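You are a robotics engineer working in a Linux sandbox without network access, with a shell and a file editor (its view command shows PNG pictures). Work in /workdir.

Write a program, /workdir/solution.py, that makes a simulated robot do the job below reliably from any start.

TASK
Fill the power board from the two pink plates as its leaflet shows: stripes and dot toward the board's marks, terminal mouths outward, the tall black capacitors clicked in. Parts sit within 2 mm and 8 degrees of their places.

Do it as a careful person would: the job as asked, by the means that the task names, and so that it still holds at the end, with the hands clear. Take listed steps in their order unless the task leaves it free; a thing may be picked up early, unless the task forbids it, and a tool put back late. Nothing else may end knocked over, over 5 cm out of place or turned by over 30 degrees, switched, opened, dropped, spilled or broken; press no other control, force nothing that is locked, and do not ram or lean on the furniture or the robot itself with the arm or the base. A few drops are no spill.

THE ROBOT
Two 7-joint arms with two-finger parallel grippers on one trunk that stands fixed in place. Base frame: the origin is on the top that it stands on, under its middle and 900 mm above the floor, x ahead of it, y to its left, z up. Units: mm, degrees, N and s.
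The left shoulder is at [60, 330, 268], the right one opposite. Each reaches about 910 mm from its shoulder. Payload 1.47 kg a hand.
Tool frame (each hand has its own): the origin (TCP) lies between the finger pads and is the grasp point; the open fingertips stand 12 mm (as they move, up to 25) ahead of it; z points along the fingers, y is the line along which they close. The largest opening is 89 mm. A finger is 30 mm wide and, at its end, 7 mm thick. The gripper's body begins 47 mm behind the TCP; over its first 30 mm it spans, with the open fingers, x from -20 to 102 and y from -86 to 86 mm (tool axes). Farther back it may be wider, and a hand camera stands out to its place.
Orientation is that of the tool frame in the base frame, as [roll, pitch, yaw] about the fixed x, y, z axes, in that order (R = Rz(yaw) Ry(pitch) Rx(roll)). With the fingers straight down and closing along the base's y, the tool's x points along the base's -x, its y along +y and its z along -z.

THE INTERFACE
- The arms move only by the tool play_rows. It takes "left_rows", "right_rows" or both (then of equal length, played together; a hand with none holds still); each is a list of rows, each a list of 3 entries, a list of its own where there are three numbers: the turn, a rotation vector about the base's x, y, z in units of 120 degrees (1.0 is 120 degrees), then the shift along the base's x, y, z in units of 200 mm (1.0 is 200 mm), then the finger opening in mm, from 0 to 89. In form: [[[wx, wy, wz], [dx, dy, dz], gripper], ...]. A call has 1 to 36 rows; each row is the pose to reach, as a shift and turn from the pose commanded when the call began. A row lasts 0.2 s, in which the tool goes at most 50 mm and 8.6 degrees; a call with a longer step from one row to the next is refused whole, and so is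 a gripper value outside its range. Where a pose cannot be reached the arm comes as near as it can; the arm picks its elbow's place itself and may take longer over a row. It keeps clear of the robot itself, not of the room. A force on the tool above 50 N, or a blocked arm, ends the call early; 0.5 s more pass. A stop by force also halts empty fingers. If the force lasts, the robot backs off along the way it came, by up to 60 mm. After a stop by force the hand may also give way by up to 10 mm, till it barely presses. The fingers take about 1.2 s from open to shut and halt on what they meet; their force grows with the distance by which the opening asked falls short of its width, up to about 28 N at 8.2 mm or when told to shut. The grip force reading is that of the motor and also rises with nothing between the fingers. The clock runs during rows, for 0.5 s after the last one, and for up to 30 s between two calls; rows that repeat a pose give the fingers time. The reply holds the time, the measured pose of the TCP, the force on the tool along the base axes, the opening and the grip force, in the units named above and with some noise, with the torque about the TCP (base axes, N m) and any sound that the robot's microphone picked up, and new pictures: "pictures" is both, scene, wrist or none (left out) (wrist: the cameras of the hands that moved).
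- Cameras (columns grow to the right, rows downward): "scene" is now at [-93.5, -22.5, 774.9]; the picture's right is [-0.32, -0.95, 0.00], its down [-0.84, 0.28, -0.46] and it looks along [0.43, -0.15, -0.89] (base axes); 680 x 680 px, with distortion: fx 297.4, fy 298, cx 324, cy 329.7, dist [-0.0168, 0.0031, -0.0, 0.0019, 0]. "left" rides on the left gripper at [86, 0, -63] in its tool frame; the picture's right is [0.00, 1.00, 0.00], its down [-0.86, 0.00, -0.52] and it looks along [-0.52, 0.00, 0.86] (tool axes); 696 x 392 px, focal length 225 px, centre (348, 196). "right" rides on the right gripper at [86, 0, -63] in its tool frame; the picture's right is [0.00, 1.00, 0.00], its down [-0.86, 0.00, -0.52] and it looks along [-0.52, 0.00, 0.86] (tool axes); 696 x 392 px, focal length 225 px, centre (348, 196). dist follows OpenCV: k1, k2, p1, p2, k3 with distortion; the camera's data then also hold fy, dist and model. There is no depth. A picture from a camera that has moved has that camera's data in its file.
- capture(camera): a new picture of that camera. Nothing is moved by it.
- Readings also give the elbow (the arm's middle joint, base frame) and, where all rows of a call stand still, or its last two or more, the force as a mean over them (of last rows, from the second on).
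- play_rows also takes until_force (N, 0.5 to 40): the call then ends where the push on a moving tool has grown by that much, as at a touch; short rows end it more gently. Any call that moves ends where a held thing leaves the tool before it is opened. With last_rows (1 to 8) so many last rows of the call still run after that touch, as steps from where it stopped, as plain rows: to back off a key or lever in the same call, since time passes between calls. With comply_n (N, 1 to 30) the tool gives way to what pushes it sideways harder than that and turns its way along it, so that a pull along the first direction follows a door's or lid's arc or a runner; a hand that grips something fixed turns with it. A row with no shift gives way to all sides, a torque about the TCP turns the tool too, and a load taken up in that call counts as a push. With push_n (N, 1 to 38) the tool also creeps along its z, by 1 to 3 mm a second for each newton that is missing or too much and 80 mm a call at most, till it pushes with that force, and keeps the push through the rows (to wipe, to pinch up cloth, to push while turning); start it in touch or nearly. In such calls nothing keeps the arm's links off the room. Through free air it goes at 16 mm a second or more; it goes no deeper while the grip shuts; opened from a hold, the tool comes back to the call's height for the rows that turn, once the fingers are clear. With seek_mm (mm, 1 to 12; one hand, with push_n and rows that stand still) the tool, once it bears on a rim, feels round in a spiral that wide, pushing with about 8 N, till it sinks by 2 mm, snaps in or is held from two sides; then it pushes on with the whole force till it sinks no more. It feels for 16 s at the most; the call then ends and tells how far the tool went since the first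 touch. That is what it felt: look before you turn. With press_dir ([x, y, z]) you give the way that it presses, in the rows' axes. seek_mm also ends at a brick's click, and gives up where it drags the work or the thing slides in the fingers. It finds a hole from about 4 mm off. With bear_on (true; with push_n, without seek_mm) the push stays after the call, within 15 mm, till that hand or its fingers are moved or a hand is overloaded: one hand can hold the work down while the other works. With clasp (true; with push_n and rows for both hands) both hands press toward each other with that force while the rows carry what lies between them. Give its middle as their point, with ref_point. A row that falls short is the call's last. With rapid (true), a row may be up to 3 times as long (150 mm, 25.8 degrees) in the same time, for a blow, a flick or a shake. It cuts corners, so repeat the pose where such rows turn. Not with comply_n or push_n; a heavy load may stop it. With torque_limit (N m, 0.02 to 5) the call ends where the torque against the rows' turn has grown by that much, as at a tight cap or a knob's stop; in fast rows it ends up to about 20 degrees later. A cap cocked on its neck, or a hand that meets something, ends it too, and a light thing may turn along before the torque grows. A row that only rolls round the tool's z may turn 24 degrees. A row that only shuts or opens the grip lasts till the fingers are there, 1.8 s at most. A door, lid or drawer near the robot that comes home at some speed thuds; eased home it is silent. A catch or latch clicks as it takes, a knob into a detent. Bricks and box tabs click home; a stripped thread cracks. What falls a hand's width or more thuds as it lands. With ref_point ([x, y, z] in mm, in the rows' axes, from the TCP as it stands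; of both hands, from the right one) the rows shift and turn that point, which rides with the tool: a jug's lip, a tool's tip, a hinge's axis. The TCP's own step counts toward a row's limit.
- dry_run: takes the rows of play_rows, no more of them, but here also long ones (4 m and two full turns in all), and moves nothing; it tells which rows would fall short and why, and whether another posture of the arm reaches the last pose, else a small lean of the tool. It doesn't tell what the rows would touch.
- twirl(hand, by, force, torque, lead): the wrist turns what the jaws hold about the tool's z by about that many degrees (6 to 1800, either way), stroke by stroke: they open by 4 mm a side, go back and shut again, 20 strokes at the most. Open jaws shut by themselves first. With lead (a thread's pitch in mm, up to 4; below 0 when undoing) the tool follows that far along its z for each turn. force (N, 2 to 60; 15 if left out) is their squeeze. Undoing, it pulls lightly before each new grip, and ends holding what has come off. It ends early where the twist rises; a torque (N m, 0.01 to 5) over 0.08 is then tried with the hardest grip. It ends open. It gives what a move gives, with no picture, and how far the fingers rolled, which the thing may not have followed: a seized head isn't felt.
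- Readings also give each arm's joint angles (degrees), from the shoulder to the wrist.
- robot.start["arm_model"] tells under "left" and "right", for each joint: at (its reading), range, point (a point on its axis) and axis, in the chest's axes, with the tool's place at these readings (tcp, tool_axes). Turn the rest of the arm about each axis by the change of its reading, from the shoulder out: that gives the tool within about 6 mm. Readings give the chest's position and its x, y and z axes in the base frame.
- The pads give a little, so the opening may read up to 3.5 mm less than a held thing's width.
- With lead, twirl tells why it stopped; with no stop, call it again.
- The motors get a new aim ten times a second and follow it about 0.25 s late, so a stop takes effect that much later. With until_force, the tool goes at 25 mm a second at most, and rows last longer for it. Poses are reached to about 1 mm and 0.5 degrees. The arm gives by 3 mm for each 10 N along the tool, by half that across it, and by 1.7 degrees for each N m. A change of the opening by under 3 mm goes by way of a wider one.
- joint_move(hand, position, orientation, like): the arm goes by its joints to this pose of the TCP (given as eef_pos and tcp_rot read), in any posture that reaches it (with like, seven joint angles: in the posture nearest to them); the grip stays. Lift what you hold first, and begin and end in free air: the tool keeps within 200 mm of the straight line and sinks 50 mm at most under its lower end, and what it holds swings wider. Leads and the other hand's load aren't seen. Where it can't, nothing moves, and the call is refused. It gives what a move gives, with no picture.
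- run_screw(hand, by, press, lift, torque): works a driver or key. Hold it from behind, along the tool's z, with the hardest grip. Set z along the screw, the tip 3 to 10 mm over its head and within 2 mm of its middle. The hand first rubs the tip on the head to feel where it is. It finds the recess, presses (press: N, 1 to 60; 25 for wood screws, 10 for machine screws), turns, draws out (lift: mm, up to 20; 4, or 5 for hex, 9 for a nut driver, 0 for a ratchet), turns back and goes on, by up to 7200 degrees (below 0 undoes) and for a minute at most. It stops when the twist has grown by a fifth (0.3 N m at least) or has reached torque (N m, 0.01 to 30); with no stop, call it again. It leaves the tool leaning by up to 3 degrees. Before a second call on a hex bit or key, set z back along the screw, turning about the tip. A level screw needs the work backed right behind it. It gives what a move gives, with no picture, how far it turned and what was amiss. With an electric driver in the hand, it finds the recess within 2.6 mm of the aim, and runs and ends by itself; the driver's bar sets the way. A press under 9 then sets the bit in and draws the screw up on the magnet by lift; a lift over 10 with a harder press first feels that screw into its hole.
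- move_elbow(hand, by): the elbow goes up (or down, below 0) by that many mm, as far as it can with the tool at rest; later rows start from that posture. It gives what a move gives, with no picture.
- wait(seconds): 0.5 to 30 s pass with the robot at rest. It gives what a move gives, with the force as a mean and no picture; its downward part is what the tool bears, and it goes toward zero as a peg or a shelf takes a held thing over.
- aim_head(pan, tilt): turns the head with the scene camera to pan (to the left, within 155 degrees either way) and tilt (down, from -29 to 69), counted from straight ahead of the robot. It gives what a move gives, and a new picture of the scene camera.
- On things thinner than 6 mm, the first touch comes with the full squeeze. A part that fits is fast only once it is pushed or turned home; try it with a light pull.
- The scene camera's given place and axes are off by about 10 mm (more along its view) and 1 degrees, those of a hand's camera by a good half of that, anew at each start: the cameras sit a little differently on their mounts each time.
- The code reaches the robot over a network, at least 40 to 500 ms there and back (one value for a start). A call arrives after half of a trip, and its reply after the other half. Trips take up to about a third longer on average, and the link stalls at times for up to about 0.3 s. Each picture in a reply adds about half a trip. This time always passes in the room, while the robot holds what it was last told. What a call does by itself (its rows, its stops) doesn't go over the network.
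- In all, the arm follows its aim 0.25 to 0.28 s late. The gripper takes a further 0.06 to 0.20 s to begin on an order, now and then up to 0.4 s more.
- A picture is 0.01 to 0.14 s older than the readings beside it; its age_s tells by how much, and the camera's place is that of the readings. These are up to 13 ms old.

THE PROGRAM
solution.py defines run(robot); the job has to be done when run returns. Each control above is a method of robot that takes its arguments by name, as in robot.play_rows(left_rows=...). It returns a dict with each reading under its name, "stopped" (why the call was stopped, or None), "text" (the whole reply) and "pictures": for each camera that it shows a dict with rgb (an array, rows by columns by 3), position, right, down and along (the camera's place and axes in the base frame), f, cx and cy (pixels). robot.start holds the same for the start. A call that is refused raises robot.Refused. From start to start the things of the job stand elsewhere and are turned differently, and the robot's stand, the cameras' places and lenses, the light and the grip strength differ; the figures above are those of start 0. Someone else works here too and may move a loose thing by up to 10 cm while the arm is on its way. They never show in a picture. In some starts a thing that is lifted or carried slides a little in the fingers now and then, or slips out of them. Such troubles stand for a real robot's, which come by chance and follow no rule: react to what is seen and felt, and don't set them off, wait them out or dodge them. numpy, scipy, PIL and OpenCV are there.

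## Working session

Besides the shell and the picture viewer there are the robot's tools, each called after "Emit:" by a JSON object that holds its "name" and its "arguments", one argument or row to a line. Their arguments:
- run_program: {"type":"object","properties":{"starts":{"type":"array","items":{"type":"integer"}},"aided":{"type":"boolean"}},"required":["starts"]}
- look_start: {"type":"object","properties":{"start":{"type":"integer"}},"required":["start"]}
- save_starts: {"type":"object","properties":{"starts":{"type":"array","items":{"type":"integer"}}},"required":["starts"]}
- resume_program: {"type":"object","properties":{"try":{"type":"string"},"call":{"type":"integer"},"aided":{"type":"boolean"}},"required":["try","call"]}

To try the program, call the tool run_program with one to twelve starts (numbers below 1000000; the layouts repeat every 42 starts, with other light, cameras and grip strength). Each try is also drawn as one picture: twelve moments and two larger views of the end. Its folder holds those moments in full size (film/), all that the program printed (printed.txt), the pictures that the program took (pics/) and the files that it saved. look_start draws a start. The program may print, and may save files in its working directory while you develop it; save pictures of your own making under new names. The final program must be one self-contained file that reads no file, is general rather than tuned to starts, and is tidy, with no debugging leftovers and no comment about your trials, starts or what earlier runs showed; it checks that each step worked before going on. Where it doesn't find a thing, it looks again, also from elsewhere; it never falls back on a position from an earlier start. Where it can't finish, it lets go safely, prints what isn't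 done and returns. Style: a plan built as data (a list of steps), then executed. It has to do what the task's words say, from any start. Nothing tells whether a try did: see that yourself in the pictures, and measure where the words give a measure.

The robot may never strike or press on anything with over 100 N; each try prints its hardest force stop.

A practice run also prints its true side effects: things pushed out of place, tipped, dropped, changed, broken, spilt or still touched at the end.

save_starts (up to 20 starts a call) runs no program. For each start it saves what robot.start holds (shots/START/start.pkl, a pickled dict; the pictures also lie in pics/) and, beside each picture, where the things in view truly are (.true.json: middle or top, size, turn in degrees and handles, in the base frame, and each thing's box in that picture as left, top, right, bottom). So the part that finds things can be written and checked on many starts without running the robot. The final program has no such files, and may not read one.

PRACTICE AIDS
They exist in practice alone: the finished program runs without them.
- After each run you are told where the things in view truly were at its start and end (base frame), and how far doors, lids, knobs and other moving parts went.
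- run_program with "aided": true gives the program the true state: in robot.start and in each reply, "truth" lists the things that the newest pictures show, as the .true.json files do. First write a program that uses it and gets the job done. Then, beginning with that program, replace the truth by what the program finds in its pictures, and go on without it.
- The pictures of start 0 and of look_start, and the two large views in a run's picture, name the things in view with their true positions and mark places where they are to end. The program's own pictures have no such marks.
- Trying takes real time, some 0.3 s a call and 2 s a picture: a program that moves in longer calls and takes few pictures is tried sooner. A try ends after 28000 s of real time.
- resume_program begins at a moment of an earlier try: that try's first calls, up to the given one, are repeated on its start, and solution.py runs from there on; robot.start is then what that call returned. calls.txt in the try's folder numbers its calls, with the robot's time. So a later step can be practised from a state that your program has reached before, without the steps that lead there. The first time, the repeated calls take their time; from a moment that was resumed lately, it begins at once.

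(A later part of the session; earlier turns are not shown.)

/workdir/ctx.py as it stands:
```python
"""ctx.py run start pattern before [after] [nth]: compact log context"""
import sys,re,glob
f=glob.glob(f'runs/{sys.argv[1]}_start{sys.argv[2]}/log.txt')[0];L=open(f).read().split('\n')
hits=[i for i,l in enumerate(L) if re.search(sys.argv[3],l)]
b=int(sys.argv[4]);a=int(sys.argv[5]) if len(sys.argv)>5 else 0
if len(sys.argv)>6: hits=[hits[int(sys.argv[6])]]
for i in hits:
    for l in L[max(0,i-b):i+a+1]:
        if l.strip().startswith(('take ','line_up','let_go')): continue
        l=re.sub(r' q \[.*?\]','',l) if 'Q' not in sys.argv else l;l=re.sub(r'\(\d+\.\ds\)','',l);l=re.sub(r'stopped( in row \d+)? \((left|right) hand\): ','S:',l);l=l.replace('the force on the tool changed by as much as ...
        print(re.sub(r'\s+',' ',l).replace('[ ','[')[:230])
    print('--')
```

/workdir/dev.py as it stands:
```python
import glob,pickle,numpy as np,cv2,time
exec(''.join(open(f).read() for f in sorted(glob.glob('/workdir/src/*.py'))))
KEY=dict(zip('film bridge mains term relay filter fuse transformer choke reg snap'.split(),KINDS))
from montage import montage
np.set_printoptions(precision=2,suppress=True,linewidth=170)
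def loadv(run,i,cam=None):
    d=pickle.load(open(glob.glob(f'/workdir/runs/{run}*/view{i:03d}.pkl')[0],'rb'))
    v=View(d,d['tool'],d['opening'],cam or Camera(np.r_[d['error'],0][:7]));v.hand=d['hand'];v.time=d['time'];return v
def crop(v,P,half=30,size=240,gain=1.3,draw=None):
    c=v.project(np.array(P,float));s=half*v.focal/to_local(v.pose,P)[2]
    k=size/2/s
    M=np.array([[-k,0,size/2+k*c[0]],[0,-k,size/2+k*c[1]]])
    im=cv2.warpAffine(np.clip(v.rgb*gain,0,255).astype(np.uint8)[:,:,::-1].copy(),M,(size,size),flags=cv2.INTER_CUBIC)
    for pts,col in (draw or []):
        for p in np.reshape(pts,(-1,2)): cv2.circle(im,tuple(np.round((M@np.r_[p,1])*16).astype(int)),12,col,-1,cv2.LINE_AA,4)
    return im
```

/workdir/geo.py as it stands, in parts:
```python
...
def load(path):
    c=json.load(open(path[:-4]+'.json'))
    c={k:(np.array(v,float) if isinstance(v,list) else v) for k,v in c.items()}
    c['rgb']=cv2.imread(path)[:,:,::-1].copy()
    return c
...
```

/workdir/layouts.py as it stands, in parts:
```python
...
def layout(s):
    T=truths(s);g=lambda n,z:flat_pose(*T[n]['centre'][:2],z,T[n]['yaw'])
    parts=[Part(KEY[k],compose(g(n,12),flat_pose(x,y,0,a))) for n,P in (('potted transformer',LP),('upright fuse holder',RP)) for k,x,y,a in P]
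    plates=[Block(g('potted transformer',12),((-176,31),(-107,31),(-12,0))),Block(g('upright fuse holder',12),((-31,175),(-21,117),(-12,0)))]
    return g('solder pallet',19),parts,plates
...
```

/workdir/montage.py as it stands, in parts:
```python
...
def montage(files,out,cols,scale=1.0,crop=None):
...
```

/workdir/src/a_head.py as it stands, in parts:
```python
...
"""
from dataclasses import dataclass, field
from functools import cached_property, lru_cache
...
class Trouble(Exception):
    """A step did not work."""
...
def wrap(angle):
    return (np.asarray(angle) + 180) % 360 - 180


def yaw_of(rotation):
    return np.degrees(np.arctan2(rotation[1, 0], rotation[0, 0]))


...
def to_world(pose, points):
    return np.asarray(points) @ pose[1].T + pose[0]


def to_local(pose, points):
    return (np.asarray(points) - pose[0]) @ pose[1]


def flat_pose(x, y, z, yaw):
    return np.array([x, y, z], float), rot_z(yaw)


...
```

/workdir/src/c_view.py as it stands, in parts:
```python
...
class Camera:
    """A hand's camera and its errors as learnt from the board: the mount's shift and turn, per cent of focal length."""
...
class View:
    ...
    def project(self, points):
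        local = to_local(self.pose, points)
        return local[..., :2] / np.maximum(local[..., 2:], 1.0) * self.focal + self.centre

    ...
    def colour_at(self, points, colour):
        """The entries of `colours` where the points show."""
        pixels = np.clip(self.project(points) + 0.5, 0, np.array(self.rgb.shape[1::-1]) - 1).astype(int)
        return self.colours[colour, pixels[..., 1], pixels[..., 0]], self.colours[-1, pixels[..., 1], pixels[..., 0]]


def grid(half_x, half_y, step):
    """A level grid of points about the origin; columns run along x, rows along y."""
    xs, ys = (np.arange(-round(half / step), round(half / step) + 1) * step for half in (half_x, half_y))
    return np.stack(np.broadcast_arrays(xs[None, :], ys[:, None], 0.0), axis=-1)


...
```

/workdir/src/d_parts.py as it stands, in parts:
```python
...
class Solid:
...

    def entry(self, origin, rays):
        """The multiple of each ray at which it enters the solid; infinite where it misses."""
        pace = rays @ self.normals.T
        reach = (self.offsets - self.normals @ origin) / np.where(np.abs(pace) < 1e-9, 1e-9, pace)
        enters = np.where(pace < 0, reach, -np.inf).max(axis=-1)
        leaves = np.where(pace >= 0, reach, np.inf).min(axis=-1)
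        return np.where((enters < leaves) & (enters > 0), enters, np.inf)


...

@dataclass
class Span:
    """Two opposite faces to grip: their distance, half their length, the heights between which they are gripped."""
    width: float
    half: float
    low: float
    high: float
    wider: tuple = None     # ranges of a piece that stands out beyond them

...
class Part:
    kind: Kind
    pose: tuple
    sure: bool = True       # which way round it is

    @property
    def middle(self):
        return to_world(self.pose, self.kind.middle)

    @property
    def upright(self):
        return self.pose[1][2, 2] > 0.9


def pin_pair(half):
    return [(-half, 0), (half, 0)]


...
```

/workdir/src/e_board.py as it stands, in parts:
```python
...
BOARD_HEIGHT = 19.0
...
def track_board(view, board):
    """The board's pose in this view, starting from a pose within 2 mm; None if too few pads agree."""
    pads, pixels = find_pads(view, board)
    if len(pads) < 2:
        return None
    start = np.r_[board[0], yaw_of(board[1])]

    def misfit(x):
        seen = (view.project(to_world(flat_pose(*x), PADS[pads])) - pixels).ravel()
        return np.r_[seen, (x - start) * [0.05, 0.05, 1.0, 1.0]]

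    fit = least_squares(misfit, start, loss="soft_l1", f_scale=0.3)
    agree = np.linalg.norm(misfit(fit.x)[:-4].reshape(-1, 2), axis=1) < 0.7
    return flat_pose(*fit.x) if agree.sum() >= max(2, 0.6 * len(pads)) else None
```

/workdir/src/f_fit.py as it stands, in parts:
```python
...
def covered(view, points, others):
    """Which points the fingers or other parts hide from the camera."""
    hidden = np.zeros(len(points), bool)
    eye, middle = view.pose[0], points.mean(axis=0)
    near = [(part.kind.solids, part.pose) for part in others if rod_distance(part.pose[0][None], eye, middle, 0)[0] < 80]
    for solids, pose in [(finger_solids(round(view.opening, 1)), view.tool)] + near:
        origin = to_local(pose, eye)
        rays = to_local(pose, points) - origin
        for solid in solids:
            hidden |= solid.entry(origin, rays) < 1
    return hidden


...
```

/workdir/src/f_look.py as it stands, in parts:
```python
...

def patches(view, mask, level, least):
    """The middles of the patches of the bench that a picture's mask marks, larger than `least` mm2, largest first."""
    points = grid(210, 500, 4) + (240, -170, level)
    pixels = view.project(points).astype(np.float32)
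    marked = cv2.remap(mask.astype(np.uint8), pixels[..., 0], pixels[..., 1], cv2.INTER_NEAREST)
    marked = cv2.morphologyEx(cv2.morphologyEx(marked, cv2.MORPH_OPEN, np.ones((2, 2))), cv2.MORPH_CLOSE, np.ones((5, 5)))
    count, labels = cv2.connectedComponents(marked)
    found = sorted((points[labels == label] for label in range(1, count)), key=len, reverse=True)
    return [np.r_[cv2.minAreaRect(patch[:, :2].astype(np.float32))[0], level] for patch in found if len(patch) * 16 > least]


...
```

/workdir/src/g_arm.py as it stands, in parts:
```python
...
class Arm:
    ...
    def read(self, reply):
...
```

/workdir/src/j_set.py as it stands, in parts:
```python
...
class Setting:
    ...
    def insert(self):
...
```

View /workdir/v/a.png

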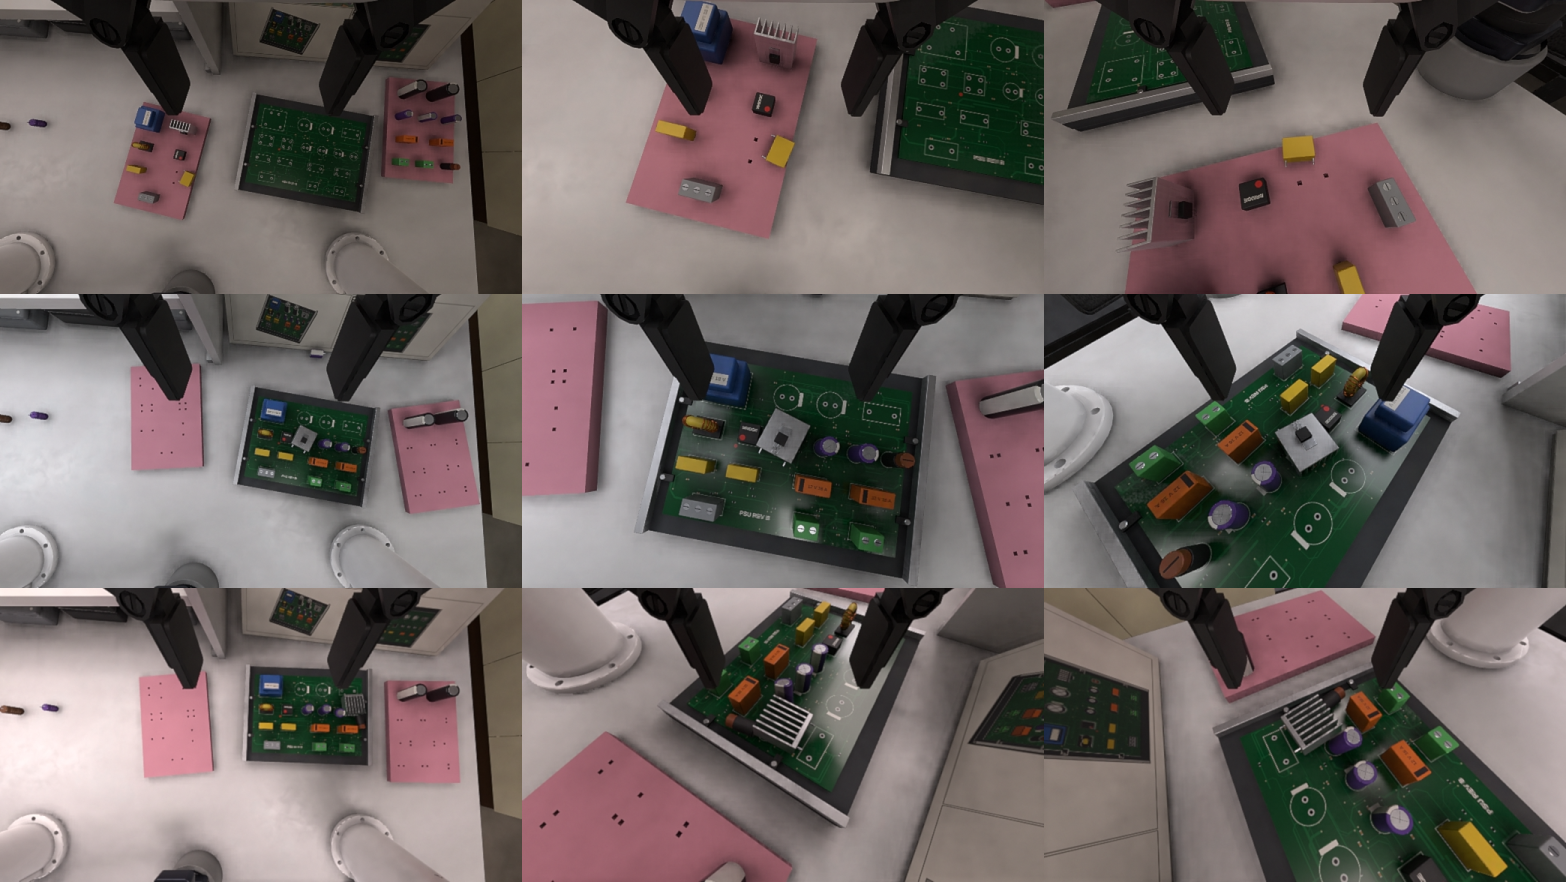

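```bash
cd /workdir && cat /tmp/plan_all.txt | cut -c1-60 | tail -3; grep -c NONE /tmp/plan_all.txt; python ctx.py 013 131 '== output relay' 0 32 0 Q | cut -c1-200; python ctx.py 013 137 'left the tool' 3 3 0 | cut -c1-260; grep -h "dropviews\|#### truth" runs/013_start13*/log.txt | cut -c1-400 | head -6
```

```text
0 film l 180/0 o8 c0.9 r1 1s | film l 180/0 o8 c1.2 r1 1s | 
1 film l 180/0 o8 c0.7 r1 0s | film l 180/0 o8 c1.1 r1 0s | 
2 film l 180/0 o8 c0.6 r1 0s | film l 180/0 o8 c1.0 r1 0s | 
0
 choose_hold == output relay at [199.22 -509.45 12. -85.95] right 0/0 turn 0 
 . r 300.6 [228.9 -270.6 108.8] q [-46 -28 47 158 -150 -47 -98] F [0. -0.2 -0. ] g 20.5 0.2 
 . r 303.5 [199.5 -509.4 102.3] q [-128 -17 66 147 -157 -42 5] F [0.1 0.2 0.1] g 20.5 0.1 
 VIEW 56 
 fit_part output relay share 0.89 moved [-0.29 0.24 0. -0. -0. 0.09] 
 . r 306.4 [199.2 -509.2 52.8] q [-154 -16 92 150 -150 -33 -2] F [0.1 0.1 0.4] g 20.5 0.1 
 . r 307.7 [198.5 -510. 42.5] q [-160 -17 96 151 -146 -32 -7] F [0.2 0.1 0.1] g 20.5 0.1 
 . r 309.7 [198.6 -509.9 42.4] q [-160 -17 96 151 -146 -32 -7] F [-0. 0.1 -0.2] g 12.8 28.3 
 VIEW 57 
 fit_part output relay share 1.00 moved [-0.03 -0.64 0. 0. 0.03 0.24] 
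 measure_held [0.71 0.25 0.08 -0.1 0.12 -0.29] 
 . r 311.4 [199.1 -509.2 53.6] q [-154 -17 90 150 -149 -34 -4] F [0.3 0.2 0. ] g 12.8 27.8 
 . r 312.9 [199.8 -509.4 103.1] q [-132 -21 68 148 -152 -44 -1] F [-0.2 0.3 -0.2] g 12.8 28.0 
 VIEW 58 
 fit_part output relay share 0.99 moved [-0.39 -0.05 0.01 -0.06 0.86 -0.08] 
 measure_held [0.65 0.23 0.07 -0.03 0.98 -0.21] 
 . r 314.6 [244.5 -567.1 170.3] q [-150 -22 83 128 -154 -57 -3] F [-0.7 -0.4 -0.4] g 12.8 27.6 
 . r 317.4 [276.6 -228.1 109.7] q [-61 -22 74 144 -152 -46 97] F [-0.2 0.3 -0.4] g 12.8 28.2 
 VIEW 59 
 track_board [310.23 -214.21 19.13 -105.49] 
 fit_part output relay share 0.97 moved [-0.13 0.12 0. -0.03 0.42 0.4 ] 
 measure_held [0.56 0.37 0.07 -0.01 1.39 -0.61] 
 . r 320.3 [276.7 -229.2 60.5] q [-80 -19 94 147 -148 -37 94] F [-0.4 0.4 1.4] g 12.8 27.2 
 VIEW 60 
 track_board [310.34 -214.47 19.13 -105.54] 
 fit_part output relay share 0.92 moved [-0.05 -0.1 0. -0.09 0.15 -0.15] 
 measure_held [0.52 0.32 0.07 0.09 1.54 -0.46] 
 . r 321.5 [276.7 -229.3 58.4] q [-80 -19 95 147 -148 -36 94] F [-0.1 0.3 0.4] g 12.8 27.8 
 . r 322.9 [277.8 -229.4 55.5] q [-82 -20 96 147 -147 -36 93] F [0.6 0.1 0.6] g 12.8 28.0 S:force 
 . r 340.0 [276.6 -228.7 55.7] q [-80 -23 94 148 -143 -38 90] F [-0.1 0.2 7.9] g 12.8 28.1 {'the right tool went since the first touch': [-1.1, 0.9, 0.0]}
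!! insert Trouble the output relay does not go in
--
 measure_held [-0.89 0.16 -0.12 0. 0.89 -0.17] 
 . r 376.8 [274.7 -540.3 170.6] F [0.1 0. 1.1] g 12.7 27.5 
 . r 379.9 [250.5 -236.2 110.9] F [0.1 -0.1 -0.3] g 0.0 21.6 S:the held thing left the tool {'heard': 'thud'}
!! travel Trouble the right arm was stopped on its way (S:the held thing left the tool 
#### TROUBLE output relay line: SLIP
#### at [250.5 -236.2 110.9] from [238.44 -505.65 12. ] to [247.21 -234.07 18.84]
--
#### truth [{'name': 'film capacitor', 'centre': [232.0, 9.0, 17.0], 'size': [26.0, 11.0, 24.0], 'yaw': -24.0, 'tilt': 90, 'foot_top_z': [11.0, 22.0]}]
#### dropviews film capacitor 13 5 [232.   9.  17.]
#### truth [{'name': 'upright fuse holder', 'centre': [277.0, -323.0, 29.0], 'size': [14.0, 14.0, 32.0], 'yaw': 81.0, 'tilt': 0, 'foot_top_z': [13.0, 44.0]}]
#### dropviews fuse holder 77 5 [ 277. -323.   29.]
#### truth []
#### truth [{'name': 'output relay', 'centre': [277.0, -228.0, 26.0], 'size': [29.0, 13.0, 27.0], 'yaw': -104.0, 'tilt': 0, 'foot_top_z': [13.0, 39.0]}]
```

```bash
cd /workdir && python - <<'E'
import re
def sub(f,a,b,n=1):
    s=open(f).read();assert a in s,(f,a);open(f,'w').write(s.replace(a,b) if n==0 else s.replace(a,b,n))
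sub('src/a_head.py','from dataclasses import','from collections import Counter\nfrom copy import copy\nfrom dataclasses import')
sub('src/d_parts.py','''    def entry(self, origin, rays):''','''    def placed(self, pose):
        solid = copy(self)
        solid.corners, solid.normals = to_world(pose, self.corners), self.normals @ pose[1].T
        solid.offsets = self.offsets + solid.normals @ pose[0]
        return solid

    def entry(self, origin, rays):''')
sub('src/d_parts.py','''    @property
    def middle(self):
        return to_world(self.pose, self.kind.middle)
''','''    @property
    def solids(self):
        return self.kind.solids

    @property
    def middle(self):
        return to_world(self.pose, self.kind.middle)
''')
sub('src/d_parts.py','''def pin_pair(half):''','''@dataclass
class Assembly:
    """Solids that move as one."""
    solids: list
    pose: tuple


def pin_pair(half):''')
sub('src/f_fit.py','part.kind.solids','part.solids',0)
sub('src/e_board.py','''    if len(pads) < 2:
        return None
    start = np.r_[board[0], yaw_of(board[1])]''','''    if len(pads) < 4:
        return None
    start = np.r_[board[0][:2], BOARD_HEIGHT, yaw_of(board[1])]''')
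sub('src/e_board.py','max(2, 0.6 * len(pads))','max(4, 0.6 * len(pads))')
s=open('src/f_look.py').read()
s=s[:s.index('def patches(')]+'''def outline_of(points, level):
    """The pose of the least level rectangle round the points, with x along its long side, and its half sides."""
    middle, sides, yaw = cv2.minAreaRect(points[:, :2].astype(np.float32))
    return flat_pose(*middle, level, yaw + 90 * (sides[0] < sides[1])), np.array([max(sides), min(sides)]) / 2


def patches(view, mask, level, least):
    """The poses of the patches of the bench that a picture's mask marks, larger than `least` mm2, largest first."""
    points = grid(210, 500, 4) + (240, -170, level)
    pixels = view.project(points).astype(np.float32)
    marked = cv2.remap(mask.astype(np.uint8), pixels[..., 0], pixels[..., 1], cv2.INTER_NEAREST)
    marked = cv2.morphologyEx(cv2.morphologyEx(marked, cv2.MORPH_OPEN, np.ones((2, 2))), cv2.MORPH_CLOSE, np.ones((5, 5)))
    count, labels = cv2.connectedComponents(marked)
    found = sorted((points[labels == label] for label in range(1, count)), key=len, reverse=True)
    return [outline_of(patch, level)[0] for patch in found if len(patch) * 16 > least]


def plate_outline(views, middle):
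    """The pose and half sides of the top of the pink plate that lies round `middle`."""
    points = grid(160, 160, 1.5) + middle
    fits, free = np.array([view.colour_at(points, 0) for view in views]).sum(axis=0)
    pink = cv2.morphologyEx((fits > 0.7 * np.maximum(free, 1)).astype(np.uint8), cv2.MORPH_OPEN, np.ones((3, 3)))
    count, labels = cv2.connectedComponents(cv2.morphologyEx(pink, cv2.MORPH_CLOSE, np.ones((13, 13))))
    if count < 2:
        raise Trouble("a pink plate is not where it was seen")
    return outline_of(points[labels == 1 + np.bincount(labels.ravel())[1:].argmax()], middle[2])


'''
open('src/f_look.py','w').write(s)
E
export OMP_NUM_THREADS=1 OPENBLAS_NUM_THREADS=1; cat > /tmp/a.py <<'E'
import sys;sys.path.insert(0,'/workdir')
from layouts import *
for s in (7,12,14,23,24,30,33,40):
    board,parts,plates=layout(s)
    for P,idx in zip(plates,((5,6,7),(14,15,16))):
        try: vs=[loadv('011_start%d'%s+'/../011_start%d'%s,i) for i in idx]
        except Exception as e: print(e);continue
        mid=to_world(P.pose,np.mean(P.ranges,axis=1));mid[2]=12
        pose,half=plate_outline(vs,mid)
        print(s,np.round(to_local(P.pose,pose[0]),1),round(float(wrap(2*(yaw_of(pose[1])-yaw_of(P.pose[1])))/2),1),half)
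E
python /tmp/a.py; cat prep011.py
```

```text
7 [-72.1 -38.4   0. ] -1.0 [99.07 66.5 ]
7 [57.8 48.9  0. ] -0.6 [88.32 67.69]
12 [-72.9 -38.2   0. ] -0.8 [98.26 63.66]
12 [71.7 50.9  0. ] 0.1 [99.89 63.78]
14 [-75.3 -37.7   0. ] -0.6 [110.32  71.89]
14 [72.4 48.3  0. ] 0.4 [104.77  69.02]
23 [-74.7 -38.    0. ] -0.6 [107.86  67.95]
23 [73.3 47.8  0. ] 0.5 [106.49  70.68]
24 [-71.7 -38.1   0. ] 0.5 [98.49 65.37]
24 [73.9 50.4  0. ] 0.1 [95.43 60.96]
30 [-72.9 -39.2   0. ] 0.7 [87.29 55.22]
30 [57.4 47.8  0. ] -0.3 [88.62 69.07]
33 [-75.3 -34.8   0. ] 0.1 [98.49 63.69]
33 [71.8 48.9  0. ] 0.4 [102.04  67.65]
40 [-72.7 -38.1   0. ] -1.2 [100.62  66.2 ]
40 [74.  50.3  0. ] -0.0 [90.91 57.57]
from layouts import *
D={}
for s in (14,24,30,33,12,23,7,40):
    board,parts=layout(s);run='011_start%d'%s
    for hand,o,P in (('left',0,parts[:7]),('right',9,parts[7:])):
        cam=Camera();S=[]
        for i in range(o+1,o+5):
            v=loadv(run,i,cam);b=spot_board(v,19)
            if b is None: print('no board',s,i);continue
            S.append((v,*find_pads(v,b)))
        b,m=calibrate(cam,S,b);print(s,hand,[len(x[1]) for x in S],b[0]-board[0],'%.2f'%(yaw_of(b[1])-yaw_of(board[1])),cam.error,'%.2f'%m,end=' ')
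        V=[loadv(run,i,cam) for i in range(o+5,o+9)];Q=[]
        for p in P:
            p.pose,q=fit_part(V,p,STANDING,[x for x in P if x is not p]);Q.append(q)
        print('minq %.2f'%min(Q))
        D[s,hand]=(cam.error,[(p.kind.name,p.pose) for p in P],b)
pickle.dump(D,open('prep011.pkl','wb'))
```

```bash
cd /workdir && export OMP_NUM_THREADS=1 OPENBLAS_NUM_THREADS=1; cat > /tmp/a.py <<'E'
import sys;sys.path.insert(0,'/workdir')
from layouts import *
D=pickle.load(open('/workdir/prep011.pkl','rb'));ims=[]
for s in (7,12,14,23,24,30,33,40):
    board,parts,plates=layout(s)
    for hand,P,idx in zip(('left','right'),plates,((5,6,7),(14,15,16))):
        cam=Camera(D[s,hand][0]);vs=[loadv('011_start%d'%s,i,cam) for i in idx]
        mid=to_world(P.pose,np.mean(P.ranges,axis=1));mid[2]=12
        pose,half=plate_outline(vs,mid)
        print(s,np.round(to_local(P.pose,pose[0]),1),round(float(wrap(2*(yaw_of(pose[1])-yaw_of(P.pose[1])))/2),1),half)
        pts=grid(160,160,1.5)+mid
        f,fr=np.array([v.colour_at(pts,0) for v in vs]).sum(axis=0)
        ims.append(cv2.cvtColor((255*f/np.maximum(fr,1)).astype(np.uint8),cv2.COLOR_GRAY2BGR))
montage(ims,'/workdir/v/a.png',8,0.8)
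E
python /tmp/a.py
```

```text
7 [-72.3 -38.5   0. ] -1.4 [103.84  68.86]
7 [72.1 47.6  0. ] -0.6 [103.87  68.89]
12 [-71.  -38.3   0. ] 1.4 [103.77  68.96]
12 [71.3 48.7  0. ] 0.2 [103.48  68.52]
14 [-72.6 -37.6   0. ] -0.3 [103.57  69.53]
14 [72.3 48.7  0. ] 1.5 [103.8   68.93]
23 [-72.  -38.1   0. ] -0.4 [104.12  69.29]
23 [72.6 48.3  0. ] 0.8 [103.64  68.85]
24 [-71.8 -38.6   0. ] -2.2 [103.87  68.74]
24 [71.3 48.5  0. ] 1.0 [103.64  69.11]
30 [-71.7 -38.4   0. ] 0.5 [104.31  68.42]
30 [72.6 48.   0. ] 0.4 [104.04  69.05]
33 [-71.9 -37.6   0. ] 0.7 [103.8   68.64]
33 [72.1 48.7  0. ] 0.5 [103.79  68.76]
40 [-72.4 -37.7   0. ] -0.1 [104.26  69.33]
40 [72.4 47.3  0. ] 0.2 [103.42  68.4 ]
```

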